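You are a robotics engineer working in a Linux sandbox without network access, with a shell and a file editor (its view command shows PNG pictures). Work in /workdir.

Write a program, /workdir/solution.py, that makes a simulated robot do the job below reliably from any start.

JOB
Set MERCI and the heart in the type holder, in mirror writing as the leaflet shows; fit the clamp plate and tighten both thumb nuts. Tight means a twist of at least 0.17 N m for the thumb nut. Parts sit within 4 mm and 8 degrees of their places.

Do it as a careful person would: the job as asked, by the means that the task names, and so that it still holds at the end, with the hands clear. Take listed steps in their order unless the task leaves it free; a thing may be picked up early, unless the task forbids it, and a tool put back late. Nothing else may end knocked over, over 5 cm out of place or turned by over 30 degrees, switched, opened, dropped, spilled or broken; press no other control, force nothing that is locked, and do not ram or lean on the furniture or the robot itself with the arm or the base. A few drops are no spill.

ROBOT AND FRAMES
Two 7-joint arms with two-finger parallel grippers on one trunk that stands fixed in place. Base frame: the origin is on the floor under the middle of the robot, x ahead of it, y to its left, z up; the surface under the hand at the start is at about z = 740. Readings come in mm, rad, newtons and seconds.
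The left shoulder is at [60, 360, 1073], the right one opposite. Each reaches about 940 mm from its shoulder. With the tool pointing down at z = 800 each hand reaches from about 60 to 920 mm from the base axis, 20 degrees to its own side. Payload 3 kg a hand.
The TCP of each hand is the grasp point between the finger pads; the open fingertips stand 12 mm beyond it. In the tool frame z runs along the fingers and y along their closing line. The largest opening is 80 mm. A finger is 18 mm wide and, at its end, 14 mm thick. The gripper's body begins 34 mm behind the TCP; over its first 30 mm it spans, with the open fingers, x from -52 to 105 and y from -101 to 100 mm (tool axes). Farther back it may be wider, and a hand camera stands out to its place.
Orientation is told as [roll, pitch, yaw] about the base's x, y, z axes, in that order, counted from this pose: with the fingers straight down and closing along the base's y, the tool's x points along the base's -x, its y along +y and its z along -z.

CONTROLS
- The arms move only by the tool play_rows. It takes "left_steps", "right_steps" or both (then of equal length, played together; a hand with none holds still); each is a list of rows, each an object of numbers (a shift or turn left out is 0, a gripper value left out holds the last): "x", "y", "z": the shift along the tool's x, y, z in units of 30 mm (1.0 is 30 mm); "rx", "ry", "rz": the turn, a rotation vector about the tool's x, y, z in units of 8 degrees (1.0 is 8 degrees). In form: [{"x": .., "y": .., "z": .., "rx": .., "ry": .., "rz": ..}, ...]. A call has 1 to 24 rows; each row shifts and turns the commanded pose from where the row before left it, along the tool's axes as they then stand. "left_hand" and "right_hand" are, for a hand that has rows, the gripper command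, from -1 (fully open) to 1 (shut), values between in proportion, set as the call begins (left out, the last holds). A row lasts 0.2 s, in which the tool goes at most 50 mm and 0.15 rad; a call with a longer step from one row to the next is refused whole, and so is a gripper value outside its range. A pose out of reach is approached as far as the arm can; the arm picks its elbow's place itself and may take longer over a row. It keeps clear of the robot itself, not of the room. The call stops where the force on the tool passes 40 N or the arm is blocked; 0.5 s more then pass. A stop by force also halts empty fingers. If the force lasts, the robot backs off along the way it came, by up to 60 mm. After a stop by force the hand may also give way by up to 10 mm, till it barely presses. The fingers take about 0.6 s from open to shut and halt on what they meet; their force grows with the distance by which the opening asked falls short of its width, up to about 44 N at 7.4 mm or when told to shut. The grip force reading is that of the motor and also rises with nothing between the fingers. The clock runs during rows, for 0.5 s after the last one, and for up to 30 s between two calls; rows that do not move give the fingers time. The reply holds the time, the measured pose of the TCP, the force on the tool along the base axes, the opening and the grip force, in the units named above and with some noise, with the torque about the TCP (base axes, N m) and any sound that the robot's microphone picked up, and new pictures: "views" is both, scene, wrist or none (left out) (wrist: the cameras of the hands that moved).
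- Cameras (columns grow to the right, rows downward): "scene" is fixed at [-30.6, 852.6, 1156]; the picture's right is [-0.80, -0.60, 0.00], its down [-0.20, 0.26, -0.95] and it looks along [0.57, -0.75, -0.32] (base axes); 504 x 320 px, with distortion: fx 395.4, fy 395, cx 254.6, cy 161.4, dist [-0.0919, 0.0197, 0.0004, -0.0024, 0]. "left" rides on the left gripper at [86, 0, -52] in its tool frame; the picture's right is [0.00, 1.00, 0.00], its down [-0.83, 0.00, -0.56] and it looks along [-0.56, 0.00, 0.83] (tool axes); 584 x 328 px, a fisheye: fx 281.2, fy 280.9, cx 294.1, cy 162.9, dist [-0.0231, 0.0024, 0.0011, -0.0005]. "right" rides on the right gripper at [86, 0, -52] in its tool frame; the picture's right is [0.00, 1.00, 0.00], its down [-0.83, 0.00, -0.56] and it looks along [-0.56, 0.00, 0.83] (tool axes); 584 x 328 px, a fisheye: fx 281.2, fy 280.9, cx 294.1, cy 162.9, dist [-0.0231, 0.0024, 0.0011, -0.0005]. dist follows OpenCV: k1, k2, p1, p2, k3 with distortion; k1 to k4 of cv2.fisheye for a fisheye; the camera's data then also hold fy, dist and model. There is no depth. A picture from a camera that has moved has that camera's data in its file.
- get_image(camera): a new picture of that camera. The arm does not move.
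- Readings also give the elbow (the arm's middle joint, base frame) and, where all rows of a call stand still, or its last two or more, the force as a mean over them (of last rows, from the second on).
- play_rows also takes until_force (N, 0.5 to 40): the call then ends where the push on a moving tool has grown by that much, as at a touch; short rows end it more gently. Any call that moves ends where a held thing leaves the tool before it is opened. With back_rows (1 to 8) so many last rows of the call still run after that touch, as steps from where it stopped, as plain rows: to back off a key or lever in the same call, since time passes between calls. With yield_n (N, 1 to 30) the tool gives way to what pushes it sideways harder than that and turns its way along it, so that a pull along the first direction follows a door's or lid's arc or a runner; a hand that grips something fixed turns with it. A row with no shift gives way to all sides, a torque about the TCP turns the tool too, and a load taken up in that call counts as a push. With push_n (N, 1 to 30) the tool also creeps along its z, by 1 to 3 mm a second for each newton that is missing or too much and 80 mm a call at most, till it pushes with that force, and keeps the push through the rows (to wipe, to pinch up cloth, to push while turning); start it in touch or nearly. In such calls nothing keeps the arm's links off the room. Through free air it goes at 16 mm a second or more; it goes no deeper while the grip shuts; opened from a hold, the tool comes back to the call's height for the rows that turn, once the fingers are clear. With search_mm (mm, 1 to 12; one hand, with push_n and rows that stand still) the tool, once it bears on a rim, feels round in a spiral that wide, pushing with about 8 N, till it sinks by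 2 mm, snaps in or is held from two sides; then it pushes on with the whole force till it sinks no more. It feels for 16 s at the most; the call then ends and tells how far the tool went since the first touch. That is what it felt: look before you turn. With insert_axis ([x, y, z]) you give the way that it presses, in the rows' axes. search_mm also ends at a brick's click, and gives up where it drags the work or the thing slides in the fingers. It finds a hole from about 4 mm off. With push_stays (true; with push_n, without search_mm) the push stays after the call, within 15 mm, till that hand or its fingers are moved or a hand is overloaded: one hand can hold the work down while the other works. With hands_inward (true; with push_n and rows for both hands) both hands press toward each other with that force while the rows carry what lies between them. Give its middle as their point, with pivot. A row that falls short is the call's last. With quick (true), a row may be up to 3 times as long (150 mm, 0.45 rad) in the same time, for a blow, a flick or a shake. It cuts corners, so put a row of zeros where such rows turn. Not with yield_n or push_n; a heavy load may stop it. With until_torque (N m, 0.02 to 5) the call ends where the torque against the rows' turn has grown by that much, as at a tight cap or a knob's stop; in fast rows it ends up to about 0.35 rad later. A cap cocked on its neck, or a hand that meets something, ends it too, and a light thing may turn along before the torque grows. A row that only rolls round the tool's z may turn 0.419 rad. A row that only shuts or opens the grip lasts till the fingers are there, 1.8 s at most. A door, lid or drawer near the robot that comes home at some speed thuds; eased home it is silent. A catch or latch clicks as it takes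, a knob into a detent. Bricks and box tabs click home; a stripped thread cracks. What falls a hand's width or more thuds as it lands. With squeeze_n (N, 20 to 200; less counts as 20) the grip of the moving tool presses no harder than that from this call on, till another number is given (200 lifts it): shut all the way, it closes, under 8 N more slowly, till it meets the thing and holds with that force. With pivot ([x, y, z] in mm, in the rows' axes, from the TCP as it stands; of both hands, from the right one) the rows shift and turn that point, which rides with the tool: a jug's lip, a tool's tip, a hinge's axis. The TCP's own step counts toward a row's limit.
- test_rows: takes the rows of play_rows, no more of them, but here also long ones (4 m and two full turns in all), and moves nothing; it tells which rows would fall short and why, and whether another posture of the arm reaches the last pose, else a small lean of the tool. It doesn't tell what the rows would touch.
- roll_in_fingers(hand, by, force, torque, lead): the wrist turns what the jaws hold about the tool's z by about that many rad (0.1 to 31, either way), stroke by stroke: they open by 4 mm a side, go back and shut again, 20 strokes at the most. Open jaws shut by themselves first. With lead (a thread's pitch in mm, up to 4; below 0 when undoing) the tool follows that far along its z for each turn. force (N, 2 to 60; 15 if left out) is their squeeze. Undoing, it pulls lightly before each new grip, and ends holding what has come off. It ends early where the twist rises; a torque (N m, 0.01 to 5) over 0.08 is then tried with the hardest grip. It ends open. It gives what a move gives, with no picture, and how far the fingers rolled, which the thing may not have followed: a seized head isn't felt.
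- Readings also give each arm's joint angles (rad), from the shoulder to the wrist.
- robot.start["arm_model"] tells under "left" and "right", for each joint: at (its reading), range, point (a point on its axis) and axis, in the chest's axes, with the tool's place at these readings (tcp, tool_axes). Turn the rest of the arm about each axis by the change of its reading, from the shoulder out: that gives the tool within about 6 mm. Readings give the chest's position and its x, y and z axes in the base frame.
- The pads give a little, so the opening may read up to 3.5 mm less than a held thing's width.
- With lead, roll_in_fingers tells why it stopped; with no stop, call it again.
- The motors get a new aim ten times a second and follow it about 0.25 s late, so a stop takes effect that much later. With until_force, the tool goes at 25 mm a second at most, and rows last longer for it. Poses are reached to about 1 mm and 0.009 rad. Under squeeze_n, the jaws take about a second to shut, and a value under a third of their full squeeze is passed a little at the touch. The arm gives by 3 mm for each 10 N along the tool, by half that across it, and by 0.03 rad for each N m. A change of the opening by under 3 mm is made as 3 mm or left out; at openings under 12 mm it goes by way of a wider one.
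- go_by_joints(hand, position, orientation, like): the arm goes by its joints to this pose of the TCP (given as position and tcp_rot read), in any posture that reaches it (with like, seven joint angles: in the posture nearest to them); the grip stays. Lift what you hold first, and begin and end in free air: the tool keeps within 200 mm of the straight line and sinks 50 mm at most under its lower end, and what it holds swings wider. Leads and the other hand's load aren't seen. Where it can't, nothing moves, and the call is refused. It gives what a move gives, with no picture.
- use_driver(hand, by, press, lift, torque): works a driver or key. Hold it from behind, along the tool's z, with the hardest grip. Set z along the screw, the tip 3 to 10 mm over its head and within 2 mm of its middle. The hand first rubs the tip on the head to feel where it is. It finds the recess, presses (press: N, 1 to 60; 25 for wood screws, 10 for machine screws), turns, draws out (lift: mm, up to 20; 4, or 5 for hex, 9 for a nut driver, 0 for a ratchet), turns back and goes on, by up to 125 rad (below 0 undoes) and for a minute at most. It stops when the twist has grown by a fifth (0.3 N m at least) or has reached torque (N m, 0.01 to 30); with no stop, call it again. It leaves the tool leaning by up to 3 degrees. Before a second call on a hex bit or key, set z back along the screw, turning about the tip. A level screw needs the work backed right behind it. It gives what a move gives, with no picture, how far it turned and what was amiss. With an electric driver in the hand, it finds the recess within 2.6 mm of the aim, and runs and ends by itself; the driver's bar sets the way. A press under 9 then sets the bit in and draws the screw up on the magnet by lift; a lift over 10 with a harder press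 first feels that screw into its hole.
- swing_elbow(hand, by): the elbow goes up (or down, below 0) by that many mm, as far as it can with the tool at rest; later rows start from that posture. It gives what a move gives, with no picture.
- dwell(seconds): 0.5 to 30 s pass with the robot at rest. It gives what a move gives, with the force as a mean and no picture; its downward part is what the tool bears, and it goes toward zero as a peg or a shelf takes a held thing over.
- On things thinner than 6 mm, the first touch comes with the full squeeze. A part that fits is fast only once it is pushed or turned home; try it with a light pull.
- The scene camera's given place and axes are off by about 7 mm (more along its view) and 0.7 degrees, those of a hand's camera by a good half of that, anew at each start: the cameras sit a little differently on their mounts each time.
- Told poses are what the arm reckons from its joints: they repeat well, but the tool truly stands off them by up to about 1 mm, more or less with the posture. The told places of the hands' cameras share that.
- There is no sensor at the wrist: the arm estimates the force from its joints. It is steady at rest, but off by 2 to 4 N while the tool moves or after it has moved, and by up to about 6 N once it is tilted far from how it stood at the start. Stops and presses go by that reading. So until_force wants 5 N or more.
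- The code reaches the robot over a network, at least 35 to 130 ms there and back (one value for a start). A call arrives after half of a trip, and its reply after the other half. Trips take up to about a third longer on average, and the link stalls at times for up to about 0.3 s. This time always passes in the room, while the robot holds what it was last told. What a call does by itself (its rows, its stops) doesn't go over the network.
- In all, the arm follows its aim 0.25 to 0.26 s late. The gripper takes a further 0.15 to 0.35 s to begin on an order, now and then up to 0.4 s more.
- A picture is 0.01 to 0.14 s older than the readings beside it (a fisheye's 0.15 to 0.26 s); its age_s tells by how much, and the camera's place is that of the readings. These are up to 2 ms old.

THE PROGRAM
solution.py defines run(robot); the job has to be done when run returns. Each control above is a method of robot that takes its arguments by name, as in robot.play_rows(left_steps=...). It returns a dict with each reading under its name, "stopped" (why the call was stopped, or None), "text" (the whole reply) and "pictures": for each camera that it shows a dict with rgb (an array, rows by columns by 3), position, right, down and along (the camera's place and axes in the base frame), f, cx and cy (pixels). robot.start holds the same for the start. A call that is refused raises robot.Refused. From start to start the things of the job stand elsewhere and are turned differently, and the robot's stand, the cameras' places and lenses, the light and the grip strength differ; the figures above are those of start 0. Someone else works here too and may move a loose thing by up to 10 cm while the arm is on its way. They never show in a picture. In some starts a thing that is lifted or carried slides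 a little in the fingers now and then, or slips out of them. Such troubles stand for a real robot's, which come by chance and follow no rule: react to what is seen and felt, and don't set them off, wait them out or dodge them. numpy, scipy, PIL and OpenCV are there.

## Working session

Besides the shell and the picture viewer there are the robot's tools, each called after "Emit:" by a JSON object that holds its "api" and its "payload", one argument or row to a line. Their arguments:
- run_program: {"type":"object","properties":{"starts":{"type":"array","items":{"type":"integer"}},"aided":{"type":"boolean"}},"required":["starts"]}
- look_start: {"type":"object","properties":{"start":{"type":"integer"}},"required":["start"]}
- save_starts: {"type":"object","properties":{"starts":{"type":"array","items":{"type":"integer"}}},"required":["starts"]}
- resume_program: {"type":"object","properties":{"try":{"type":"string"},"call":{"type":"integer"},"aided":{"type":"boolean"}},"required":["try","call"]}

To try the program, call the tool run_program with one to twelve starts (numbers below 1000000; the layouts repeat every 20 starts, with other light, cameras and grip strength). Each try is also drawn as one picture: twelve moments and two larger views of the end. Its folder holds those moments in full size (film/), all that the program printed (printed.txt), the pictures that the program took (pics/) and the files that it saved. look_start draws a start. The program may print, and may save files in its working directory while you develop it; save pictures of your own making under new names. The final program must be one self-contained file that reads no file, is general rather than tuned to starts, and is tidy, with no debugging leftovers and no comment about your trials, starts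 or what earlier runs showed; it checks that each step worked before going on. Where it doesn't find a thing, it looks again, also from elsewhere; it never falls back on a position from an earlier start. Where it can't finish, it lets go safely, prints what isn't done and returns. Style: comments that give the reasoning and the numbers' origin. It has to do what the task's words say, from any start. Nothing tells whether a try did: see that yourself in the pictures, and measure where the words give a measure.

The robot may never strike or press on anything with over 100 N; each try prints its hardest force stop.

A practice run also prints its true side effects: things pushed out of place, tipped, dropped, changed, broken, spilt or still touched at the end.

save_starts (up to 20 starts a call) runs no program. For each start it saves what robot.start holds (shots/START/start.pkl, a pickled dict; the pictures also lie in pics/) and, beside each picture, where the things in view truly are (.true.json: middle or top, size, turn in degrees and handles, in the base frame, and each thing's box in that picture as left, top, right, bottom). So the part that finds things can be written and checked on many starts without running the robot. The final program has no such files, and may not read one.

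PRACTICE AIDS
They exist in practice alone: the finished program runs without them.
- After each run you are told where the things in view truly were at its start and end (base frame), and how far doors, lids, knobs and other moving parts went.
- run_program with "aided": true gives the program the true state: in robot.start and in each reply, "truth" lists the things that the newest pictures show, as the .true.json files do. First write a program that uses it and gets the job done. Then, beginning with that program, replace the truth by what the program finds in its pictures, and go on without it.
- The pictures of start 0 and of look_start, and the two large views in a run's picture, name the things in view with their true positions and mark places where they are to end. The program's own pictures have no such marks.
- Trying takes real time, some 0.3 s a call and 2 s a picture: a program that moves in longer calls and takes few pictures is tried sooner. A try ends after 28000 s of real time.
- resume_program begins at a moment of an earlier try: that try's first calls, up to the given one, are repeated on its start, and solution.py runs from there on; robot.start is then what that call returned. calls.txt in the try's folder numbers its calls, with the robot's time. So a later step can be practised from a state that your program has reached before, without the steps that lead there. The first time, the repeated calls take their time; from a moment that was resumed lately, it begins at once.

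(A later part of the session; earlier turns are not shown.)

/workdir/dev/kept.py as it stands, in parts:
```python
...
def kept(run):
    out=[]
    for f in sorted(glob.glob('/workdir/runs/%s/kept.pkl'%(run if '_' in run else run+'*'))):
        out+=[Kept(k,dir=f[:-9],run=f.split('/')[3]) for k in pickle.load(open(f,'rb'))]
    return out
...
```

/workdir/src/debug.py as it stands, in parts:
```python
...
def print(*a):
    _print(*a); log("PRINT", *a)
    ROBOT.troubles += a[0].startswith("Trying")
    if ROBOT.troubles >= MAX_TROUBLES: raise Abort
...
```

```bash
cd /workdir; grep -v -E ' (hold|holder|examine|last look|grip) ' runs/018_start4/log.txt | cut -c1-200 | awk '/roll/{c++; if(c>4 && c%12) next} {print}' | sed -n 1,120p
```

```text
  30    42 in place M 0.00 0.34 [0.1 -3.8 0.0 -0.0 -0.0 -3.3]
  34    56 plate 0.89 [385.4 -217.4 755.1] 1.25
  85   155 STEP set the stamp M
  85   155 plan M True left [355.6 431.3 769.5 -18.8 20.0 0.0] [410.7 3.0 781.5 -92.1 20.0 0.0] [-1.5 0.0 29.5]
  98   180 press M 29.00 0.95 [0.4 -0.1 10.5] [-0.9 -0.7 -0.3]
 100   183 press M 7.50 -0.05 [0.8 0.2 -0.0] [-0.2 -0.4 0.7]
 104   189 in place M 0.00 0.97 [0.8 -0.4 -0.0 -0.0 -0.0 -0.8]
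 104   189 STEP set the stamp E
 104   189 plan E True left [342.9 7.1 764.5 -223.3 0.0 -0.0] [411.7 22.0 776.5 -92.2 -0.0 0.0] [-4.5 0.0 24.5]
 116   212 press E 29.00 -0.93 [0.2 0.4 8.6] [-1.4 -0.1 -0.9]
 118   215 press E 7.50 -0.03 [0.3 0.4 -0.0] [-1.0 -0.2 -0.6]
 122   221 in place E 0.00 0.94 [0.8 0.1 -0.0 0.0 0.0 0.0]
 122   221 STEP set the stamp R
 122   221 plan R True right [321.8 190.6 766.5 -6.3 -0.0 -0.0] [412.1 33.8 778.5 87.9 0.0 -0.0] [-3.5 0.0 26.5]
 137   248 press R 29.00 -0.68 [-0.2 -0.5 8.8] [1.0 0.3 1.2]
 139   252 press R 7.50 -0.08 [-0.3 0.1 -0.1] [-0.7 0.3 3.5]
 143   258 in place R 0.00 0.73 [-1.4 -0.4 0.0 -0.0 -0.0 -1.6]
 143   258 STEP set the stamp C
 143   258 plan C True right [325.4 251.8 768.5 269.8 0.0 -0.0] [412.1 46.1 780.5 88.5 0.0 -0.0] [-3.0 0.0 28.5]
 157   284 press C 29.00 -0.10 [-0.4 0.2 9.4] [-0.4 1.2 -0.3]
 159   288 press C 7.50 -0.10 [-1.0 0.2 -0.1] [-0.3 1.0 1.8]
 163   293 in place C 0.00 0.82 [-2.2 -0.3 0.0 0.0 0.0 0.8]
 163   293 STEP set the stamp I
 163   293 plan I True right [339.7 57.9 764.5 63.0 0.0 -0.0] [412.8 60.9 776.5 88.4 0.0 -0.0] [-5.0 0.0 24.5]
 175   311 press I 29.00 -0.31 [-0.6 -0.1 9.2] [-1.1 -0.1 1.0]
 177   315 press I 7.50 0.09 [-0.9 -0.3 0.1] [-1.6 0.6 1.7]
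 181   321 in place I 0.00 0.95 [-2.4 -0.0 0.0 0.0 0.0 -0.0]
 181   321 STEP set the stamp heart
 181   321 plan heart True right [562.4 159.0 770.5 53.5 0.0 -0.0] [412.8 65.7 782.5 88.6 0.0 -0.0] [0.0 0.0 30.5]
 193   340 press heart 29.00 -0.60 [-2.5 0.2 8.9] [-0.5 0.6 0.8]
 195   343 press heart 7.50 0.10 [-1.1 0.3 0.1] [-1.0 0.8 1.2]
 197   346 in place heart 0.00 0.87 [0.6 0.6 -0.0 0.0 0.0 2.5]
 197   346 STEP fit the clamp plate
 197   346 plan plate True left [385.3 -217.2 767.0 -91.4 -0.0 -0.0] [411.9 29.9 772.5 -91.5 -0.0 0.0] [0.0 0.0 13.0]
 246   422 in place M 0.00 0.85 [0.0 0.0 0.0 0.0 0.0 0.0]
 246   422 in place E 0.00 0.85 [-0.4 0.6 -0.0 -0.0 -0.0 0.0]
 246   422 in place R 0.00 0.89 [-0.6 0.2 0.0 -0.0 -0.0 -0.8]
 246   422 in place C 0.00 0.89 [-1.0 0.2 0.0 0.0 0.0 -0.0]
 246   422 in place I 0.00 0.91 [-1.0 0.2 -0.0 0.0 0.0 0.0]
 246   422 in place heart 0.00 0.91 [0.8 1.0 -0.0 0.0 0.0 0.8]
 246   422 in place plate 0.17 0.00 [-1.3 -1.3 -0.0 0.0 0.0 -0.6]
 250   435 plate 0.84 [386.5 -217.6 755.7] 1.76
 250   435 STEP fit the clamp plate
 250   435 plan plate True right [385.9 -217.2 768.5 88.4 0.3 -1.7] [412.2 30.0 773.0 88.5 0.0 -0.0] [0.0 0.0 13.5]
 263   454 press plate 21.50 0.16 [0.5 -0.1 17.7] [-1.1 1.4 -1.4]
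 265   456 press plate 15.50 15.26 [0.2 0.2 15.3] [-0.2 1.5 -1.8]
 266   474 search None ['the right tool went since the first touch: [-1.5, -1.9, -3.0]', 'chest position: [0.0, -0.1, 1073.1]', 'chest axes: [[1.0, 0.0, 0.0], [0.0, 1.0, 0.0], [0.0, 0.0, 1.0]]']
 267   475 press plate 15.50 -1.74 [1.9 -1.4 -1.7] [-0.6 1.9 1.5]
 269   478 in place plate 0.91 0.00 [-0.0 0.0 -0.0 -0.0 0.0 -0.0]
 269   478 STEP put thumb nut 1 on its stud
 269   478 plan nut True right [494.0 -157.6 753.5 79.1 0.0 0.0] [405.8 -40.9 784.5 86.1 -0.0 -0.0] [0.0 0.0 13.5]
 282   497 press nut 4.00 -0.09 [0.8 0.3 -0.1] [-0.9 1.6 0.1]
 284   500 in place nut 1 0.82 0.00 [-0.1 0.1 7.5 -0.0 0.0 -0.0]
 284   500 STEP put thumb nut 2 on its stud
 284   500 plan nut True left [300.5 -133.2 759.5 -11.0 -0.0 0.0] [414.6 95.2 784.5 -74.1 0.0 0.0] [0.0 0.0 13.5]
 299   525 press nut 4.00 3.83 [-0.1 -0.4 3.8] [-1.6 -0.4 0.4]
 300   542 search None ['the left tool went since the first touch: [3.1, -1.2, -5.1]', 'chest position: [0.0, 0.0, 1073.1]', 'chest axes: [[1.0, 0.0, 0.0], [0.0, 1.0, -0.0001], [0.0, 0.0001, 1.0]]']
 301   543 press nut 4.00 -1.27 [2.0 2.4 -1.3] [3.2 3.8 5.6]
 303   546 in place nut 2 0.62 0.00 [0.1 -0.7 7.5 0.0 -0.0 -0.0]
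 303   546 STEP tighten thumb nut 1
 305   548 in place nut 1 0.74 0.00 [-0.0 -0.1 5.3 -0.0 0.0 -0.0]
 309   560 roll None [-3.6 -0.3 -1.0 -30.9 -0.1 0.2] 37.40 ['strokes: 2']
 312   571 roll None [-2.9 0.0 -0.5 -31.2 0.1 -0.2] 38.40 ['strokes: 2']
 315   582 roll None [-2.2 0.3 0.5 -30.8 -0.1 -0.0] 38.40 ['strokes: 2']
 318   593 roll None [-2.8 0.0 -0.2 -31.2 0.1 -0.2] 37.40 ['strokes: 2']
 342   680 roll None [-2.8 0.2 -0.1 -31.0 -0.0 -0.2] 38.40 ['strokes: 2']
 354   716 in place nut 1 0.70 0.00 [0.0 -0.3 2.5 -0.0 0.0 0.0]
 356   718 in place nut 1 0.74 0.00 [0.0 -0.3 2.5 -0.0 0.0 -0.0]
 384   817 roll None [-1.1 0.5 0.2 -31.1 0.0 0.2] 38.40 ['strokes: 2']
 405   886 in place nut 1 0.71 0.00 [0.1 -0.0 -0.1 -0.0 0.0 -0.0]
 407   887 in place nut 1 0.75 0.00 [0.0 0.0 0.1 -0.0 0.0 -0.0]
 426   954 roll None [-1.2 0.1 0.3 -31.0 -0.2 -0.0] 38.40 ['strokes: 2']
 456  1063 in place nut 1 0.68 0.00 [0.0 -0.2 -1.1 -0.0 0.0 -0.0]
 458  1065 in place nut 1 0.69 0.00 [0.0 -0.3 -1.1 -0.0 0.0 -0.0]
 468  1102 roll None [-2.0 -0.3 0.4 -30.9 0.2 -0.1] 37.80 ['strokes: 2']
 504  1263 roll None [-0.9 0.6 0.2 -30.8 -0.2 -0.1] 37.40 ['strokes: 2']
 507  1267 in place nut 1 0.65 0.00 [0.0 -0.3 -1.2 -0.0 0.0 -0.0]
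 509  1268 in place nut 1 0.72 0.00 [0.0 -0.2 -0.8 -0.0 0.0 -0.0]
 546  1453 roll None [-1.8 0.0 0.5 -31.3 0.0 -0.1] 38.40 ['strokes: 2']
 558  1492 in place nut 1 0.71 0.00 [0.0 -0.3 -1.0 -0.0 0.0 -0.0]
 560  1493 in place nut 1 0.69 0.00 [0.0 -0.3 -1.0 -0.0 0.0 0.0]
 588  1607 roll None [-2.2 0.3 0.6 -31.2 0.0 0.4] 38.40 ['strokes: 2']
 609  1686 in place nut 1 0.69 0.00 [0.0 -0.3 -1.0 -0.0 0.0 -0.0]
 609  1686 PRINT Trying to tighten thumb nut 1: a nut did not become tight.
 640  1727 in place M 0.00 0.87 [-1.9 -0.6 -0.0 0.0 0.0 0.0]
 640  1727 in place E 0.00 0.88 [-2.2 -0.3 -0.0 0.0 0.0 -0.8]
 640  1727 in place R 0.00 0.93 [-2.5 -0.3 -0.0 0.0 0.0 -0.8]
 640  1727 in place C 0.00 0.90 [-2.8 -0.3 -0.0 0.0 0.0 -0.8]
 640  1727 in place I 0.00 0.92 [-3.0 -0.4 -0.0 0.0 0.0 0.0]
 640  1727 in place heart 0.00 0.94 [-1.4 -0.1 0.0 0.0 -0.0 0.0]
 640  1727 in place plate 0.72 0.00 [-0.1 0.0 -0.0 -0.0 0.0 -0.0]
 640  1727 in place nut 1 0.74 0.00 [-0.6 -0.6 -0.9 0.0 -0.0 -0.0]
 640  1727 in place nut 2 0.77 0.00 [-0.7 -0.7 5.7 0.0 -0.0 -0.0]
 652  1752 STEP tighten thumb nut 1
 655  1757 in place nut 1 0.80 0.00 [-0.1 -0.5 1.2 -0.0 -0.0 -0.0]
 674  1841 roll None [-1.1 0.2 0.0 -31.1 -0.1 0.1] 38.10 ['strokes: 2']
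 704  1948 in place nut 1 0.80 0.00 [-0.1 -0.5 1.6 0.0 -0.0 -0.0]
 706  1949 in place nut 1 0.79 0.00 [0.2 -0.5 1.1 -0.0 0.0 -0.0]
 716  1985 roll None [-1.3 0.0 0.3 -31.0 0.1 0.1] 38.10 ['strokes: 2']
 752  2129 roll None [-1.0 -0.3 -0.1 -31.1 -0.1 0.1] 38.10 ['strokes: 2']
 755  2133 in place nut 1 0.75 0.00 [-0.0 -0.5 1.6 -0.0 0.0 -0.0]
 757  2134 in place nut 1 0.72 0.00 [0.2 -0.5 1.1 0.0 0.0 -0.0]
 794  2274 roll None [-0.4 -1.1 0.2 -31.0 0.0 0.1] 38.10 ['strokes: 2']
 806  2312 in place nut 1 0.77 0.00 [0.2 -0.5 1.2 -0.0 0.0 0.0]
 808  2314 in place nut 1 0.76 0.00 [0.2 -0.4 1.5 -0.0 0.0 0.0]
 836  2418 roll None [-0.5 0.2 -0.1 -30.7 -0.1 -0.2] 37.80 ['strokes: 2']
 857  2492 in place nut 1 0.75 0.00 [0.3 -0.5 1.1 0.0 0.0 0.0]
 859  2493 in place nut 1 0.80 0.00 [-0.1 -0.5 1.3 0.0 -0.0 0.0]
 878  2566 roll None [-0.3 -0.1 0.3 -31.2 0.0 0.1] 37.80 ['strokes: 2']
 908  2674 in place nut 1 0.75 0.00 [-0.0 -0.5 1.0 -0.0 -0.0 0.0]
 910  2676 in place nut 1 0.76 0.00 [-0.0 -0.6 1.2 0.0 -0.0 0.0]
 920  2713 roll None [-1.1 -0.3 -0.1 -30.7 -0.1 -0.4] 38.70 ['strokes: 2']
 956  2857 roll None [0.2 0.3 0.4 -31.2 0.0 0.1] 38.70 ['strokes: 2']
 959  2861 in place nut 1 0.77 0.00 [-0.1 -0.6 0.8 0.0 -0.0 0.0]
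 959  2861 PRINT Trying to tighten thumb nut 1: a nut did not become tight.
 959  2861 real time 3425.17 in calls 3366.09
```

```bash
cd /workdir; cat src/ex3.py; grep -n -B3 -A12 roll_in src/ex2.py | head -60; grep -l roll runs/0*/calls.txt; for r in runs/01[0-3]*; do echo $r; grep -n "roll_in" $r/solution.py; tail -25 $r/printed.txt | cut -c1-250; done; grep roll runs/018_start4/log.txt | sed -n 28,50p
```

```text
def run(robot):
    A=mkarm(robot,'right'); A.aim[3]+=360; st(A)
    def nut(): return [(t['centre'][:2],t['yaw']) for t in truth(A) if t['name'] in('type holder',) or ('nut' in t['name'] and t['centre'][2]>760)]
    def at(d,z=0): return np.array([408.1,-39.0,779.5+z,266.4+d,0,0])
    for k,o in enumerate([dict(by=0.6,torque=0.2,lead=1),dict(by=0.6,torque=0.25,force=60,lead=1),dict(by=0.6,torque=0.3,force=60),dict(by=0.6,torque=0.4,force=60,lead=1)]):
        A.move([at(30)],10,opening=32)
        A.reply=robot.roll_in_fingers(hand='right',**o); A.aim=A.where; st(A,'roll'); tail(A); print(o,nut())
    A.move([at(0,4)],10,opening=32)
    jaws(A,0); st(A,'grip')
    for i in range(8):
        A.play([dict(z=2/30)]); st(A,'push%d'%i)
        if A.reply['stopped']: break
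    jaws(A,32); st(A,'open')
runs/009_start4/calls.txt
runs/013_start4/calls.txt
runs/018_start4/calls.txt
runs/010_start4
               t=209.4 [407.9 -39.  785.1 266.4  -0.2  -0.1] F [-2.4, -0.5, 1.2] M [-0.22, 0.01, 0.17] gap 23.4 29.5 | None
turn           t=210.8 [407.7 -39.  785.  234.5  -0.2  -0.1] F [-2.5, 0.8, 3.7] M [0.13, -0.02, 0.03] gap 23.4 29.0 | None
      type holder [463.0, 26.0, 757.0] -94.0 0 [740.0, 775.0]
      thumb nut [408.0, -39.0, 776.0] 161.0 0 [771.0, 782.0]
stroke 0 0.16  t=218.5 [408.2 -38.9 779.4 233.2   0.1   0. ] F [-3.3, 2.4, 1.7] M [-0.06, -0.24, 0.07] gap 23.4 29.4 | None
      type holder [464.0, 26.0, 757.0] -94.0 0 [740.0, 775.0]
      thumb nut [409.0, -38.0, 776.0] 91.0 0 [771.0, 782.0]
stroke 1 0.10  t=224.5 [408.  -39.  778.4 233.2   0.    0.2] F [-2.3, 1.6, 0.9] M [0.01, 0.14, 0.07] gap 24.0 28.9 | None
stroke 2 0.09  t=231.0 [408.2 -39.1 778.6 233.1   0.    0.3] F [-1.5, 0.0, 0.4] M [-0.18, -0.13, 0.32] gap 24.3 28.8 | stopped in row 6 (right hand): the torque grew by the amount asked; the commanded pose is now the measured one
      type holder [464.0, 26.0, 757.0] -94.0 0 [740.0, 775.0]
      thumb nut [409.0, -38.0, 776.0] -41.0 0 [770.0, 781.0]
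   TEXT ["right joints allow a turn about the tool's z of: [6.109, -1.047]", 'stopped in row 6 (right hand): the torque grew by the amount asked; the commanded pose is now the measured one']
runs/011_start4
25 t 387.8 back 0.02 shut 0.02 end -0.1 open -0.1 gap 24.0 [407.7 -39.  779.  233.5  -0.2  -0.1] [-1.1  0.9  0.6] None
      type holder [463.0, 26.0, 757.0] -94.0 0 [740.0, 775.0]
      thumb nut [408.0, -39.0, 771.0] 102.0 0 [766.0, 777.0]
26 t 393.4 back 0.09 shut 0.09 end -0.03 open -0.02 gap 24.0 [407.7 -38.9 779.6 233.4   0.    0.1] [-1.4  0.2  1.3] None
      type holder [463.0, 26.0, 757.0] -94.0 0 [740.0, 775.0]
      thumb nut [408.0, -39.0, 771.0] 37.0 0 [765.0, 776.0]
27 t 399.8 back -0.01 shut 0.0 end -0.04 open -0.02 gap 24.0 [408.4 -38.5 779.  233.3   0.1   0. ] [-2.4  0.5  2.1] None
      type holder [463.0, 26.0, 757.0] -94.0 0 [740.0, 775.0]
      thumb nut [408.0, -39.0, 771.0] -29.0 0 [765.0, 776.0]
28 t 406.1 back -0.14 shut -0.12 end 0.12 open 0.14 gap 23.4 [407.9 -38.8 779.7 233.3   0.   -0.1] [-1.6  1.   0.6] None
      type holder [463.0, 26.0, 757.0] -94.0 0 [740.0, 775.0]
      thumb nut [408.0, -39.0, 771.0] -92.0 0 [765.0, 776.0]
29 t 412.3 back 0.05 shut 0.06 end -0.13 open -0.15 gap 23.4 [407.5 -38.9 779.4 233.6   0.1   0. ] [-2.1  1.2  0.5] None
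      type holder [463.0, 26.0, 757.0] -94.0 0 [740.0, 775.0]
      thumb nut [408.0, -39.0, 770.0] -160.0 0 [765.0, 776.0]
30 t 418.1 back -0.02 shut -0.02 end 0.08 open 0.03 gap 23.7 [407.5 -39.  779.3 233.3   0.1   0.1] [-1.3  0.8 -0.3] None
      type holder [463.0, 26.0, 757.0] -94.0 0 [740.0, 775.0]
      thumb nut [408.0, -39.0, 770.0] 134.0 0 [765.0, 776.0]
31 t 423.7 back 0.09 shut 0.06 end 0.29 open 0.08 gap 23.4 [407.8 -38.6 779.  233.7  -0.3  -0.1] [-0.5  0.3  1.9] None
      type holder [463.0, 26.0, 757.0] -94.0 0 [740.0, 775.0]
      thumb nut [408.0, -39.0, 770.0] 91.0 0 [765.0, 776.0]
32 t 429.3 back -0.04 shut -0.03 end -0.08 open -0.01 gap 23.4 [407.6 -38.7 779.  261.1  -0.2   0. ] [0.  1.6 1.4] stopped in row 5 (right hand): the torqu
      type holder [463.0, 26.0, 757.0] -94.0 0 [740.0, 775.0]
      thumb nut [408.0, -39.0, 770.0] 81.0 0 [765.0, 776.0]
   TEXT ["right joints allow a turn about the tool's z of: [6.283, -0.698]"]
runs/012_start4
               t=429.4 [407.8 -38.7 779.1 261.2  -0.2   0. ] F [-0.4, 0.6, 0.9] M [-0.06, -0.05, -0.01] gap 32.3 0.1 | None
0 20 shut [np.float64(-0.05), np.float64(-0.04)] end [np.float64(0.09), np.float64(-0.02), np.float64(-0.03), np.float64(-0.02)] open [np.float64(-0.05), np.float64(-0.05), np.float64(-0.06), np.float64(-0.06)] d 0.06 gap 24.0 [779.1 279.6] 279.6 [-0
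1 20 shut [np.float64(-0.06), np.float64(-0.08)] end [np.float64(0.06), np.float64(-0.03), np.float64(-0.03), np.float64(-0.04)] open [np.float64(-0.15), np.float64(-0.16), np.float64(-0.15), np.float64(-0.15)] d 0.14 gap 24.0 [779.7 279.7] 279.7 [-3
2 20 shut [np.float64(-0.08), np.float64(-0.08)] end [np.float64(0.16), np.float64(0.05), np.float64(-0.01), np.float64(0.01)] open [np.float64(0.02), np.float64(0.02), np.float64(0.02), np.float64(0.02)] d 0.03 gap 24.0 [779.5 279.8] 279.6 [-0.5  1.
3 40 shut [np.float64(-0.1), np.float64(-0.11)] end [np.float64(-0.2), np.float64(-0.14), np.float64(-0.22), np.float64(-0.2)] open [np.float64(-0.13), np.float64(-0.15), np.float64(-0.13), np.float64(-0.13)] d -0.05 gap 23.4 [779.3 259.8] 259.7 [-0.
4 40 shut [np.float64(-0.09), np.float64(-0.03)] end [np.float64(-0.21), np.float64(-0.22), np.float64(-0.3), np.float64(-0.28)] open [np.float64(-0.23), np.float64(-0.22), np.float64(-0.23), np.float64(-0.24)] d -0.02 gap 23.4 [779.3 259.2] 259.7 [-
5 66 shut [np.float64(0.12), np.float64(0.1)] end [np.float64(-0.01), np.float64(-0.07), np.float64(-0.07), np.float64(0.01)] open [np.float64(-0.08), np.float64(-0.07), np.float64(-0.06), np.float64(-0.08)] d 0.04 gap 24.0 [779.3 233.6] 233.6 [-3.3 
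6 66 shut [np.float64(0.17), np.float64(0.16)] end [np.float64(0.02), np.float64(0.04), np.float64(-0.05), np.float64(-0.05)] open [np.float64(0.0), np.float64(-0.01), np.float64(-0.01), np.float64(-0.01)] d -0.00 gap 24.0 [779.3 233.3] 233.3 [-3.6  
7 30 shut [np.float64(0.16), np.float64(0.13)] end [np.float64(0.24), np.float64(0.13), np.float64(0.12), np.float64(0.13)] open [np.float64(0.13), np.float64(0.14), np.float64(0.14), np.float64(0.14)] d 0.02 gap 24.0 [779.3 269.5] 269.5 [-0.6 -0.3  
8 30 shut [np.float64(0.05), np.float64(0.05)] end [np.float64(0.14), np.float64(0.12), np.float64(0.08), np.float64(0.08)] open [np.float64(0.01), np.float64(0.02), np.float64(0.01), np.float64(0.01)] d 0.09 gap 24.0 [776.7 269.9] 269.8 [-2.3 -1.9  
9 30 shut [np.float64(-0.07), np.float64(-0.04)] end [np.float64(0.17), np.float64(0.17), np.float64(0.01), np.float64(-0.08)] open [np.float64(-0.05), np.float64(-0.05), np.float64(-0.06), np.float64(-0.04)] d 0.12 gap 24.0 [776.8 269.8] 269.9 [-1. 
   TEXT []
runs/013_start4
415:        A.reply=robot.roll_in_fingers(hand='right',**o); A.aim=A.where; st(A,'roll'); tail(A); print(o,nut())
               t=429.4 [407.8 -38.8 778.8 261.2  -0.2   0. ] F [-0.4, 0.6, 0.9] M [-0.06, -0.05, -0.01] gap 32.3 0.1 | None
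roll           t=443.1 [407.8 -38.8 779.6 295.8   0.    0. ] F [-1.4, 0.1, 0.5] M [0.12, -0.24, 0.11] gap 37.4 0.1 | the twist at the wrist rose to the torque asked for
   TEXT ['fingers rolled: 0.035', 'strokes: 2', 'stopped: the twist at the wrist rose to the torque asked for']
{'by': 0.6, 'torque': 0.2, 'lead': 1} [([463.0, 26.0], -94.0), ([408.0, -39.0], 81.0)]
roll           t=457.3 [407.8 -38.7 779.5 294.6   0.    0.1] F [-0.7, 0.7, 0.4] M [-0.22, -0.11, 0.16] gap 36.2 0.0 | the twist at the wrist rose to the torque asked for
   TEXT ['fingers rolled: 0.017', 'strokes: 2', 'stopped: the twist at the wrist rose to the torque asked for']
{'by': 0.6, 'torque': 0.25, 'force': 60, 'lead': 1} [([463.0, 26.0], -94.0), ([408.0, -39.0], 80.0)]
roll           t=471.9 [407.8 -38.7 779.6 292.   -0.1   0.1] F [0.1, 0.7, 1.0] M [0.03, -0.11, -0.08] gap 36.2 0.1 | the twist at the wrist rose to the torque asked for
   TEXT ['fingers rolled: 0.035', 'strokes: 2', 'stopped: the twist at the wrist rose to the torque asked for']
{'by': 0.6, 'torque': 0.3, 'force': 60} [([463.0, 26.0], -94.0), ([408.0, -39.0], 78.0)]
roll           t=487.7 [407.7 -38.6 779.4 263.   -0.1   0. ] F [-1.7, 1.0, 0.5] M [0.02, -0.37, 0.03] gap 36.5 0.0 | None
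   TEXT ['fingers rolled: 0.593', 'strokes: 2']
{'by': 0.6, 'torque': 0.4, 'force': 60, 'lead': 1} [([463.0, 25.0], -94.0), ([408.0, -39.0], 77.0)]
grip           t=490.4 [407.7 -39.  783.9 266.6  -0.2   0. ] F [-2.4, 1.2, 0.9] M [-0.07, -0.09, -0.21] gap 23.4 29.4 | None
push0          t=491.3 [407.7 -39.  783.9 266.6  -0.2   0. ] F [-3.1, -0.7, 6.8] M [-0.09, -0.13, -0.11] gap 23.4 29.1 | None
push1          t=492.1 [407.9 -39.  783.9 266.6  -0.1   0. ] F [-3.6, -2.3, 12.5] M [-0.1, -0.12, -0.13] gap 23.4 29.2 | None
push2          t=492.9 [407.8 -38.8 783.  266.5  -0.1   0. ] F [-4.6, -3.0, 16.2] M [-0.04, -0.03, -0.15] gap 23.4 29.1 | None
push3          t=493.7 [408.  -38.4 781.6 266.4  -0.1   0.1] F [-4.4, -2.3, 16.1] M [-0.08, -0.07, -0.12] gap 23.4 29.0 | None
push4          t=494.6 [408.1 -38.6 781.  266.5   0.    0.1] F [-6.0, -1.2, 21.0] M [-0.04, -0.09, -0.13] gap 23.7 29.0 | None
push5          t=495.4 [408.2 -38.5 780.7 266.5   0.    0.1] F [-6.6, -2.5, 25.3] M [-0.05, -0.09, -0.13] gap 23.7 28.8 | None
push6          t=496.2 [408.2 -38.5 780.5 266.5   0.    0.1] F [-7.1, -3.7, 31.2] M [-0.07, -0.06, -0.11] gap 23.7 28.7 | None
push7          t=497.2 [408.3 -38.8 776.6 266.5   0.    0. ] F [-3.6, -2.4, 1.4] M [0.03, -0.22, 0.04] gap 23.7 28.3 | stopped in row 1 (right hand): the force on the tool passed its limit at 59 N (the readings are from after the stop); the commanded
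open           t=498.4 [408.4 -38.8 776.6 266.5   0.    0. ] F [-1.0, 0.9, 0.7] M [-0.08, -0.22, 0.05] gap 31.7 0.0 | None
 396   860 roll None [-2.0 -0.1 0.6 -30.9 0.0 -0.3] 37.40 ['strokes: 2']
 399   871 roll None [-1.9 -0.2 0.2 -30.9 -0.1 0.1] 38.10 ['strokes: 2']
 402   882 roll None [-1.8 0.2 0.6 -31.1 0.0 -0.0] 38.40 ['strokes: 2']
 411   900 roll None [-1.3 0.0 0.5 -31.2 0.3 0.1] 37.40 ['strokes: 2']
 414   910 roll None [-1.0 -0.4 -0.1 -30.9 -0.1 -0.0] 38.10 ['strokes: 2']
 417   921 roll None [-1.5 0.4 -0.0 -30.9 -0.1 -0.2] 38.40 ['strokes: 2']
 420   932 roll None [-1.0 0.2 0.2 -31.2 0.0 -0.1] 37.40 ['strokes: 2']
 423   943 roll None [-1.4 0.4 0.6 -30.8 0.1 0.2] 38.10 ['strokes: 2']
 426   954 roll None [-1.2 0.1 0.3 -31.0 -0.2 -0.0] 38.40 ['strokes: 2']
 429   964 roll None [-0.9 0.3 0.1 -30.9 0.2 -0.0] 37.40 ['strokes: 2']
 432   976 roll None [-0.5 1.0 0.5 -31.4 0.0 -0.1] 38.10 ['strokes: 2']
 435   988 roll None [-0.9 0.1 -0.1 -31.0 0.0 -0.1] 38.10 ['strokes: 2']
 438   999 roll None [-1.3 0.2 -0.1 -31.0 -0.3 0.3] 37.80 ['strokes: 2']
 441  1011 roll None [-1.3 0.4 0.5 -30.7 0.2 -0.1] 38.70 ['strokes: 2']
 444  1023 roll None [-1.7 -1.1 -0.4 -31.3 0.0 -0.1] 38.40 ['strokes: 2']
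 447  1035 roll None [-0.5 1.0 0.4 -30.9 0.0 -0.0] 38.40 ['strokes: 2']
 450  1047 roll None [-1.4 0.1 0.6 -30.8 0.0 0.3] 38.40 ['strokes: 2']
 453  1059 roll None [-1.1 0.3 -0.7 -31.0 0.0 -0.1] 38.40 ['strokes: 2']
 462  1078 roll None [-0.9 0.6 1.2 -30.8 0.1 -0.1] 37.40 ['strokes: 2']
 465  1090 roll None [-1.1 0.6 0.3 -31.2 -0.3 0.2] 37.40 ['strokes: 2']
 468  1102 roll None [-2.0 -0.3 0.4 -30.9 0.2 -0.1] 37.80 ['strokes: 2']
 471  1115 roll None [-0.6 0.7 0.5 -30.8 0.1 -0.1] 37.80 ['strokes: 2']
 474  1126 roll None [-1.0 0.7 -0.2 -31.2 -0.1 0.2] 37.80 ['strokes: 2']
```

```bash
cd /workdir/dev; python3 - <<'EOF'
from kept import *
for k in kept('018_start4'):
    if k['tag']=='place' and k['kind']=='nut':
        v=k['views'][0]; t=v['truth']
        print(k['n'],v['side'],k['pose'][:3,3],v['tool'][:3,3],[(x['centre'],x['yaw'],x['tilt']) for x in t if x['name'] in('type holder','clamp plate') or 'nut' in x['name'] and x['centre'][2]>760 and x['centre'][1]<0])
EOF
python3 kept.py 018_start4 place:nut,hold:nut,last:nut 0 660; tail -5 ../runs/018_start4/printed.txt; sed -n 395,400p ../runs/018_start4/calls.txt
```

```text
284 right [404.92 -41.28 771.99] [404.6 -41.6 814.8] [([461.0, 23.0, 757.0], -95.0, 0), ([411.0, 27.0, 762.0], -94.0, 0), ([405.0, -41.0, 776.0], -166.0, 0)]
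303 left [416.11  97.72 771.99] [414.4  94.9 812.4] [([461.0, 24.0, 757.0], -95.0, 0), ([410.0, 28.0, 762.0], -95.0, 0), ([404.0, -39.0, 776.0], -166.0, 0)]
305 left [403.75 -41.39 769.77] [402.4 -40.7 812.5] [([461.0, 24.0, 757.0], -95.0, 0), ([410.0, 28.0, 762.0], -95.0, 0), ([404.0, -39.0, 776.0], -166.0, 0)]
354 left [402.73 -41.35 767.02] [404.4 -41.6 814.3] [([460.0, 24.0, 757.0], -96.0, 0), ([410.0, 28.0, 762.0], -95.0, 0), ([403.0, -39.0, 774.0], 0.0, 0)]
356 left [402.81 -40.74 767.  ] [403.6 -41.  813.8] [([460.0, 24.0, 757.0], -96.0, 0), ([410.0, 28.0, 762.0], -95.0, 0), ([403.0, -39.0, 774.0], 0.0, 0)]
405 left [401.82 -41.39 764.41] [402.8 -40.7 814. ] [([460.0, 23.0, 757.0], -96.0, 0), ([410.0, 28.0, 762.0], -96.0, 0), ([403.0, -39.0, 771.0], -180.0, 0)]
407 left [402.15 -40.82 764.6 ] [401.6 -41.2 814.8] [([460.0, 23.0, 757.0], -96.0, 0), ([410.0, 28.0, 762.0], -96.0, 0), ([403.0, -39.0, 771.0], -180.0, 0)]
456 left [401.93 -40.66 763.39] [401.6 -41.1 813.8] [([460.0, 23.0, 757.0], -96.0, 0), ([410.0, 27.0, 762.0], -96.0, 0), ([402.0, -39.0, 770.0], 89.0, 0)]
458 left [401.79 -40.76 763.35] [402.2 -40.4 813.7] [([460.0, 23.0, 757.0], -96.0, 0), ([410.0, 27.0, 762.0], -96.0, 0), ([402.0, -39.0, 770.0], 89.0, 0)]
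507 left [401.83 -41.17 763.34] [401.7 -40.3 813.9] [([460.0, 23.0, 757.0], -96.0, 0), ([410.0, 27.0, 762.0], -96.0, 0), ([402.0, -39.0, 770.0], 75.0, 0)]
509 left [401.95 -40.39 763.72] [401.2 -41.3 814.2] [([460.0, 23.0, 757.0], -96.0, 0), ([410.0, 27.0, 762.0], -96.0, 0), ([402.0, -39.0, 770.0], 75.0, 0)]
558 left [401.8  -41.29 763.48] [402.1 -40.7 813.8] [([460.0, 23.0, 757.0], -97.0, 0), ([410.0, 27.0, 762.0], -97.0, 0), ([402.0, -39.0, 770.0], 68.0, 0)]
560 left [401.87 -40.66 763.51] [402.1 -40.8 813.8] [([460.0, 23.0, 757.0], -97.0, 0), ([410.0, 27.0, 762.0], -97.0, 0), ([402.0, -39.0, 770.0], 68.0, 0)]
609 left [402.11 -40.76 763.48] [402.5 -40.9 813. ] [([460.0, 22.0, 757.0], -97.0, 0), ([411.0, 27.0, 762.0], -97.0, 0), ([402.0, -39.0, 770.0], 66.0, 0)]
640 right [402.68 -39.76 763.59] [443.9  25.4 846.7] [([460.0, 22.0, 757.0], -97.0, 0), ([411.0, 27.0, 762.0], -97.0, 0), ([402.0, -39.0, 770.0], 66.0, 0)]
640 right [418.06  96.46 770.23] [443.9  25.4 846.7] [([460.0, 22.0, 757.0], -97.0, 0), ([411.0, 27.0, 762.0], -97.0, 0), ([402.0, -39.0, 770.0], 66.0, 0)]
655 right [401.56 -40.02 765.72] [402.5 -40.6 813.8] [([460.0, 22.0, 757.0], -97.0, 0), ([411.0, 27.0, 762.0], -97.0, 0), ([402.0, -39.0, 770.0], 66.0, 0)]
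704 right [401.97 -39.44 766.06] [402.1 -40.3 814.1] [([460.0, 22.0, 757.0], -97.0, 0), ([411.0, 27.0, 762.0], -97.0, 0), ([402.0, -39.0, 770.0], 64.0, 0)]
706 right [401.99 -40.21 765.64] [402.4 -39.4 814. ] [([460.0, 22.0, 757.0], -97.0, 0), ([411.0, 27.0, 762.0], -97.0, 0), ([402.0, -39.0, 770.0], 64.0, 0)]
755 right [402.69 -39.58 766.13] [402.7 -39.8 814.7] [([461.0, 22.0, 757.0], -97.0, 0), ([411.0, 27.0, 762.0], -97.0, 0), ([403.0, -39.0, 770.0], 62.0, 0)]
757 right [402.24 -40.02 765.56] [403.2 -39.1 814.7] [([461.0, 22.0, 757.0], -97.0, 0), ([411.0, 27.0, 762.0], -97.0, 0), ([403.0, -39.0, 770.0], 62.0, 0)]
806 right [403.24 -39.81 765.67] [402.7 -40.2 813.7] [([461.0, 23.0, 757.0], -97.0, 0), ([412.0, 28.0, 762.0], -97.0, 0), ([404.0, -39.0, 770.0], 61.0, 0)]
808 right [403.1  -39.57 765.99] [403.7 -39.1 814.6] [([461.0, 23.0, 757.0], -97.0, 0), ([412.0, 28.0, 762.0], -97.0, 0), ([404.0, -39.0, 770.0], 61.0, 0)]
857 right [403.81 -40.06 765.57] [403.1 -39.5 814.2] [([462.0, 23.0, 757.0], -96.0, 0), ([413.0, 28.0, 762.0], -96.0, 0), ([404.0, -39.0, 770.0], 59.0, 0)]
859 right [403.96 -39.09 765.83] [404.  -39.6 813.8] [([462.0, 23.0, 757.0], -96.0, 0), ([413.0, 28.0, 762.0], -96.0, 0), ([404.0, -39.0, 770.0], 59.0, 0)]
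908 right [404.51 -38.95 765.45] [404.7 -39.5 814. ] [([463.0, 23.0, 757.0], -96.0, 0), ([413.0, 28.0, 762.0], -96.0, 0), ([405.0, -39.0, 770.0], 58.0, 0)]
910 right [404.31 -38.85 765.69] [404.7 -39.4 813.9] [([463.0, 23.0, 757.0], -96.0, 0), ([413.0, 28.0, 762.0], -96.0, 0), ([405.0, -39.0, 770.0], 58.0, 0)]
959 right [405.1 -38.8 765.3] [404.8 -38.6 813.7] [([463.0, 24.0, 757.0], -96.0, 0), ([414.0, 28.0, 762.0], -96.0, 0), ([405.0, -38.0, 770.0], 56.0, 0)]
Trying to fit the clamp plate: the holder is not where it was.
Trying to tighten thumb nut 1: a nut did not become tight.
Trying to tighten thumb nut 1: a nut did not become tight.
ABORTED
395 852.8 s play_rows
396 860.0 s roll_in_fingers
397 861.0 s play_rows
398 863.2 s play_rows
399 870.7 s roll_in_fingers
400 871.8 s play_rows
```

View /workdir/pics/m1.png

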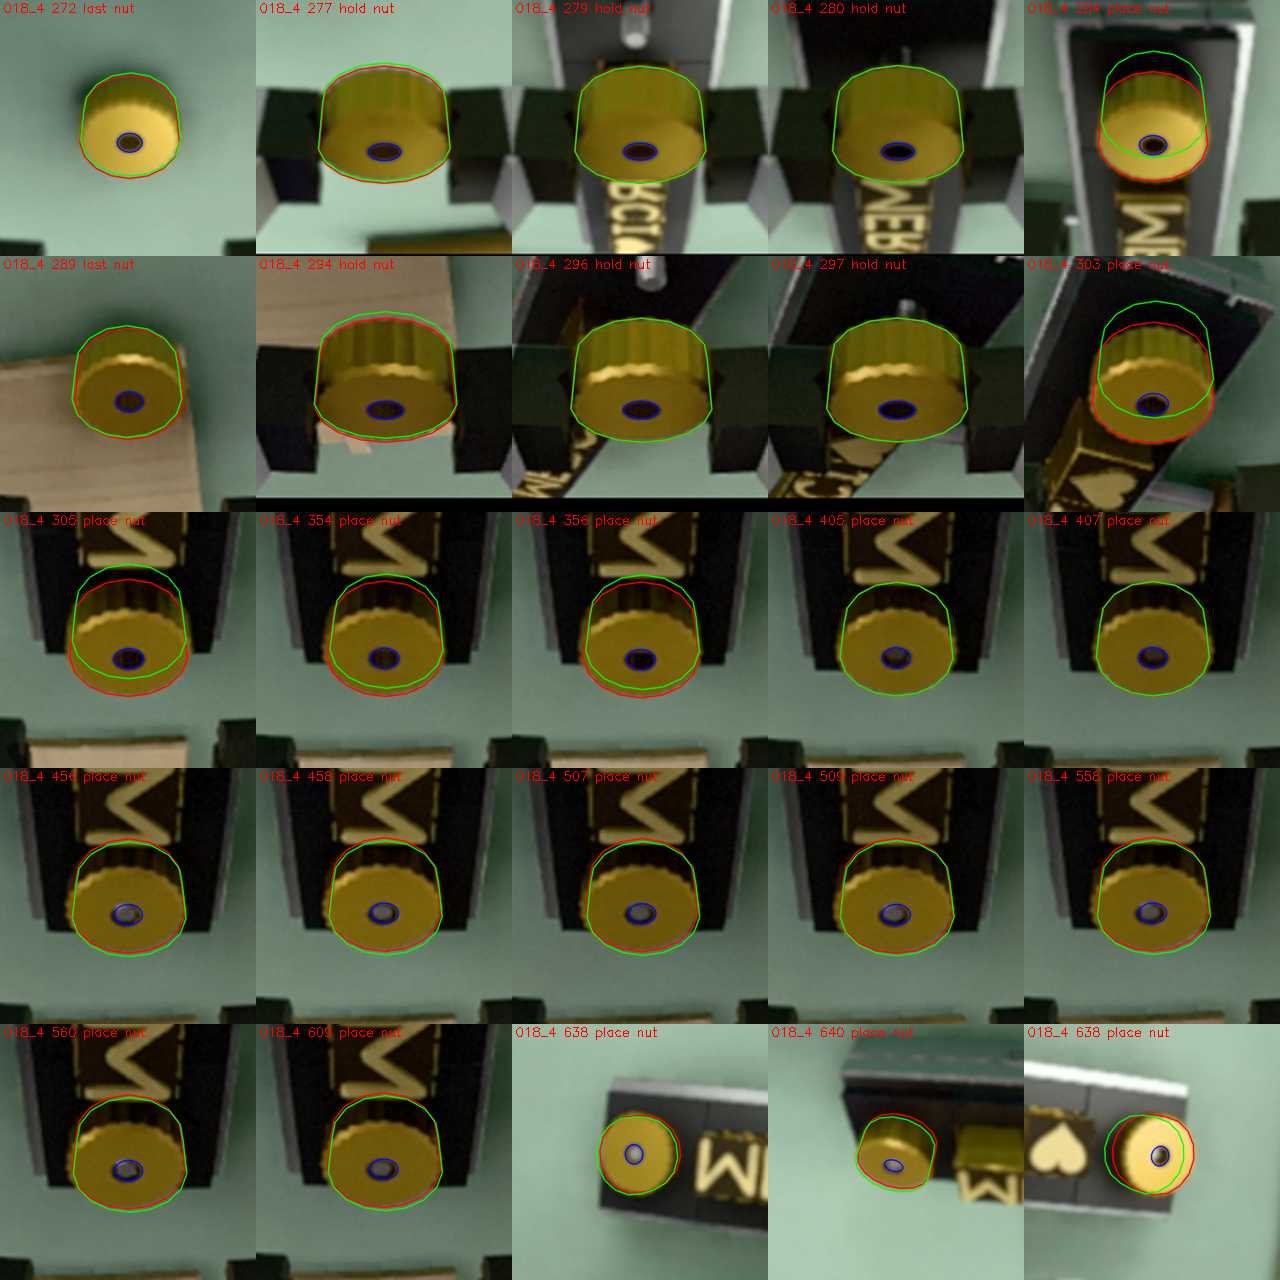

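```bash
cd /workdir; for r in 011 012; do sed -n '/^def run(robot)/,$p' runs/${r}_start4/solution.py; done; cut -c1-420 runs/012_start4/printed.txt | sed 's/np.float64//g' ; head -12 runs/011_start4/printed.txt | cut -c1-200; cat src/ex_common.py
```

```text
def run(robot):
    A=mkarm(robot,'right'); A.aim[3]+=360; st(A)
    def nut(): brief([t for t in truth(A) if t['name'] in('type holder',) or ('nut' in t['name'] and t['centre'][2]>760)])
    def at(d): return np.array([408.1,-39.0,779.5,266.4+d,0,0])
    def turn(goal,step,**o):
        ways=between(A.aim,goal,5,step)
        s=A.play(rows_through(A.aim,ways),**o)
        A.aim=A.where if s else goal
        return s
    jaws(A,32); A.move([at(-32)],5)
    hard=0
    for k in range(36):
        turn(at(33),22); mb=A.reading('moment')[2]
        jaws(A,0); m0=A.reading('moment')[2]
        s=turn(at(-33),11,until_torque=0.35); m1=A.reading('moment')[2]; w=A.where; g=A.gap; F=A.reading('ft_force')
        jaws(A,32); m2=A.reading('moment')[2]
        print(k,'t',A.reply['t'],'back',mb,'shut',m0,'end',m1,'open',m2,'gap',g,w.round(1),F,s and s[:40])
        if k%4==0 or s or k>22: nut()
        hard+=bool(s)
        if hard>=3: break
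    tail(A)
def run(robot):
    A=mkarm(robot,'right'); A.aim[3]+=360; st(A)
    def nut(): return [(t['centre'][:2],t['yaw']) for t in truth(A) if t['name'] in('type holder',) or ('nut' in t['name'] and t['centre'][2]>760)]
    def at(d,z=0): return np.array([408.1,-39.0,779.5+z,266.4+d,0,0])
    def turn(goal,step,**o):
        ways=between(A.aim,goal,5,step)
        s=A.play(rows_through(A.aim,ways),**o)
        A.aim=A.where if s else goal
        return s
    def M(n=4):
        v=[A.reading('moment')[2]]
        for i in range(n-1):
            A.reply=robot.dwell(seconds=0.5); v.append(A.reading('moment')[2])
        return v
    for k,(ang,step,o) in enumerate([(20,4,{}),(20,4,{}),(20,4,{}),(40,4,{}),(40,4,{}),(66,11,{}),(66,11,{}),(30,2,{}),(30,4,dict(push_n=10)),(30,4,dict(push_n=10))]):
        turn(at(33),22)
        jaws(A,0); m0=M(2)
        s=turn(at(33-ang),step,**o); m1=M(); w=A.where; g=A.gap; n1=nut(); F=A.reading('ft_force')
        jaws(A,32); m2=M()
        print(k,ang,'shut',m0,'end',m1,'open',m2,'d %.2f'%(np.mean(m1)-np.mean(m2)),'gap',g,w[2:4].round(1),A.where[3].round(1),F,n1,nut(),s)
    tail(A)
               t=429.4 [407.8 -38.7 779.1 261.2  -0.2   0. ] F [-0.4, 0.6, 0.9] M [-0.06, -0.05, -0.01] gap 32.3 0.1 | None
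0 20 shut [(-0.05), (-0.04)] end [(0.09), (-0.02), (-0.03), (-0.02)] open [(-0.05), (-0.05), (-0.06), (-0.06)] d 0.06 gap 24.0 [779.1 279.6] 279.6 [-0.5  0.5  0.6] [([463.0, 26.0], -94.0), ([408.0, -39.0], 80.0)] [([463.0, 26.0], -94.0), ([408.0, -39.0], 80.0)] None
1 20 shut [(-0.06), (-0.08)] end [(0.06), (-0.03), (-0.03), (-0.04)] open [(-0.15), (-0.16), (-0.15), (-0.15)] d 0.14 gap 24.0 [779.7 279.7] 279.7 [-3.3 -2.   1.1] [([463.0, 25.0], -94.0), ([408.0, -39.0], 78.0)] [([463.0, 25.0], -94.0), ([408.0, -39.0], 78.0)] None
2 20 shut [(-0.08), (-0.08)] end [(0.16), (0.05), (-0.01), (0.01)] open [(0.02), (0.02), (0.02), (0.02)] d 0.03 gap 24.0 [779.5 279.8] 279.6 [-0.5  1.2  0. ] [([463.0, 26.0], -94.0), ([408.0, -39.0], 77.0)] [([463.0, 26.0], -94.0), ([408.0, -39.0], 77.0)] None
3 40 shut [(-0.1), (-0.11)] end [(-0.2), (-0.14), (-0.22), (-0.2)] open [(-0.13), (-0.15), (-0.13), (-0.13)] d -0.05 gap 23.4 [779.3 259.8] 259.7 [-0.3  1.3  0.7] [([464.0, 26.0], -94.0), ([409.0, -39.0], 76.0)] [([464.0, 26.0], -94.0), ([409.0, -39.0], 76.0)] None
4 40 shut [(-0.09), (-0.03)] end [(-0.21), (-0.22), (-0.3), (-0.28)] open [(-0.23), (-0.22), (-0.23), (-0.24)] d -0.02 gap 23.4 [779.3 259.2] 259.7 [-2.9  3.8  1.9] [([463.0, 26.0], -94.0), ([408.0, -39.0], 76.0)] [([463.0, 26.0], -94.0), ([408.0, -39.0], 76.0)] None
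5 66 shut [(0.12), (0.1)] end [(-0.01), (-0.07), (-0.07), (0.01)] open [(-0.08), (-0.07), (-0.06), (-0.08)] d 0.04 gap 24.0 [779.3 233.6] 233.6 [-3.3  2.3  0.8] [([463.0, 26.0], -94.0), ([408.0, -39.0], 75.0)] [([463.0, 26.0], -94.0), ([408.0, -39.0], 75.0)] None
6 66 shut [(0.17), (0.16)] end [(0.02), (0.04), (-0.05), (-0.05)] open [(0.0), (-0.01), (-0.01), (-0.01)] d -0.00 gap 24.0 [779.3 233.3] 233.3 [-3.6  2.5  0.5] [([463.0, 26.0], -94.0), ([408.0, -39.0], 74.0)] [([463.0, 26.0], -94.0), ([408.0, -39.0], 74.0)] None
7 30 shut [(0.16), (0.13)] end [(0.24), (0.13), (0.12), (0.13)] open [(0.13), (0.14), (0.14), (0.14)] d 0.02 gap 24.0 [779.3 269.5] 269.5 [-0.6 -0.3  1.7] [([463.0, 26.0], -94.0), ([408.0, -39.0], 73.0)] [([463.0, 26.0], -94.0), ([408.0, -39.0], 73.0)] None
8 30 shut [(0.05), (0.05)] end [(0.14), (0.12), (0.08), (0.08)] open [(0.01), (0.02), (0.01), (0.01)] d 0.09 gap 24.0 [776.7 269.9] 269.8 [-2.3 -1.9  9.6] [([463.0, 26.0], -94.0), ([408.0, -39.0], 72.0)] [([463.0, 26.0], -94.0), ([408.0, -39.0], 72.0)] None
9 30 shut [(-0.07), (-0.04)] end [(0.17), (0.17), (0.01), (-0.08)] open [(-0.05), (-0.05), (-0.06), (-0.04)] d 0.12 gap 24.0 [776.8 269.8] 269.9 [-1.   2.9  8. ] [([464.0, 26.0], -94.0), ([409.0, -39.0], 71.0)] [([464.0, 26.0], -94.0), ([409.0, -39.0], 71.0)] None
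   TEXT []
               t=231.2 [408.1 -39.  778.8 233.1   0.    0.3] F [-1.2, 0.2, 0.5] M [-0.17, -0.12, 0.32] gap 24.3 29.2 | None
0 t 240.0 back -0.03 shut 0.03 end 0.02 open 0.03 gap 24.3 [408.3 -38.5 779.5 233.6  -0.1  -0.1] [1.9 2.7 0.8] None
      type holder [464.0, 26.0, 757.0] -94.0 0 [740.0, 775.0]
      thumb nut [409.0, -38.0, 776.0] -107.0 0 [770.0, 781.0]
1 t 246.1 back -0.16 shut -0.08 end 0.23 open 0.23 gap 24.0 [407.9 -38.8 779.6 233.6   0.1  -0.2] [0.2 1.7 0.1] None
2 t 252.1 back 0.1 shut 0.0 end 0.14 open 0.14 gap 23.4 [407.7 -39.  779.4 233.6   0.1   0.1] [-0.5  0.2  0.8] None
3 t 257.9 back 0.19 shut 0.2 end 0.05 open 0.08 gap 23.4 [407.7 -39.2 779.7 233.4  -0.1  -0.1] [-1.   0.1  0.9] None
4 t 263.7 back 0.18 shut 0.12 end 0.04 open 0.07 gap 23.7 [407.8 -38.9 779.7 233.4   0.1   0. ] [-1.4  0.5  1.1] None
      type holder [463.0, 26.0, 757.0] -94.0 0 [740.0, 775.0]
      thumb nut [408.0, -39.0, 775.0] -11.0 0 [769.0, 780.0]
5 t 269.2 back -0.08 shut -0.06 end 0.12 open 0.11 gap 24.0 [407.7 -39.2 779.5 253.5   0.2  -0.1] [-1.  -0.2  0.4] stopped in row 5 (right hand): the torqu
      type holder [463.0, 26.0, 757.0] -94.0 0 [740.0, 775.0]
import pickle,time
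np.set_printoptions(suppress=True,linewidth=200)
def press(A,goal,force=6,step=2.0,**o):
    ways=between(A.aim,goal,step,3)
    for f in range(0,len(ways),24):
        part=ways[f:f+24]
        st=A.play(rows_through(A.aim,part),until_force=force,**o)
        if st:
            A.aim=A.where; return st
        A.aim=part[-1]
    return None
def jaws(A,opening,**o):
    return A.play([{}],opening=opening,**o)
def truth(A,name=None,cam=None):
    r=A.robot.get_image(camera=cam or A.side)
    T=r.get('truth',[])
    return [t for t in T if name is None or name in t['name']]
def tp(t): return frame((*t['centre'][:2],t['foot_top_z'][0]),t['yaw'])
def st(A,tag=''):
    r=A.reply; s=A.side
    print('%-14s t=%.1f'%(tag,r['t']),np.round(A.where,1),'F',r[s+'_ft_force'],'M',r[s+'_moment'],'gap',r[s+'_finger_gap'],r[s+'_finger_force'],'|',r['stopped'])
def brief(T):
    for t in T: print('     ',t['name'],t['centre'],t['yaw'],t['tilt'],t['foot_top_z'])
WID=dict(m=19,e=12,r=14,c=15.5,i=11,h=21)
NAME=dict(m='letter m stamp',e='letter e stamp',r='letter r stamp',c='letter c stamp',i='letter i stamp',h='heart stamp')
FLAT=[Box((-2000,2000),(-2000,2000),(0,TABLE))]
def mkarm(robot,side):
    s=robot.start
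    if side not in s['pictures']: s['pictures'][side]=robot.get_image(camera=side)['pictures'][side]
    return Arm(robot,side)
def tail(A): print('   TEXT',[l for l in A.reply['text'].split('\n') if not l.startswith(('left_','right_','t:','chest'))])
```

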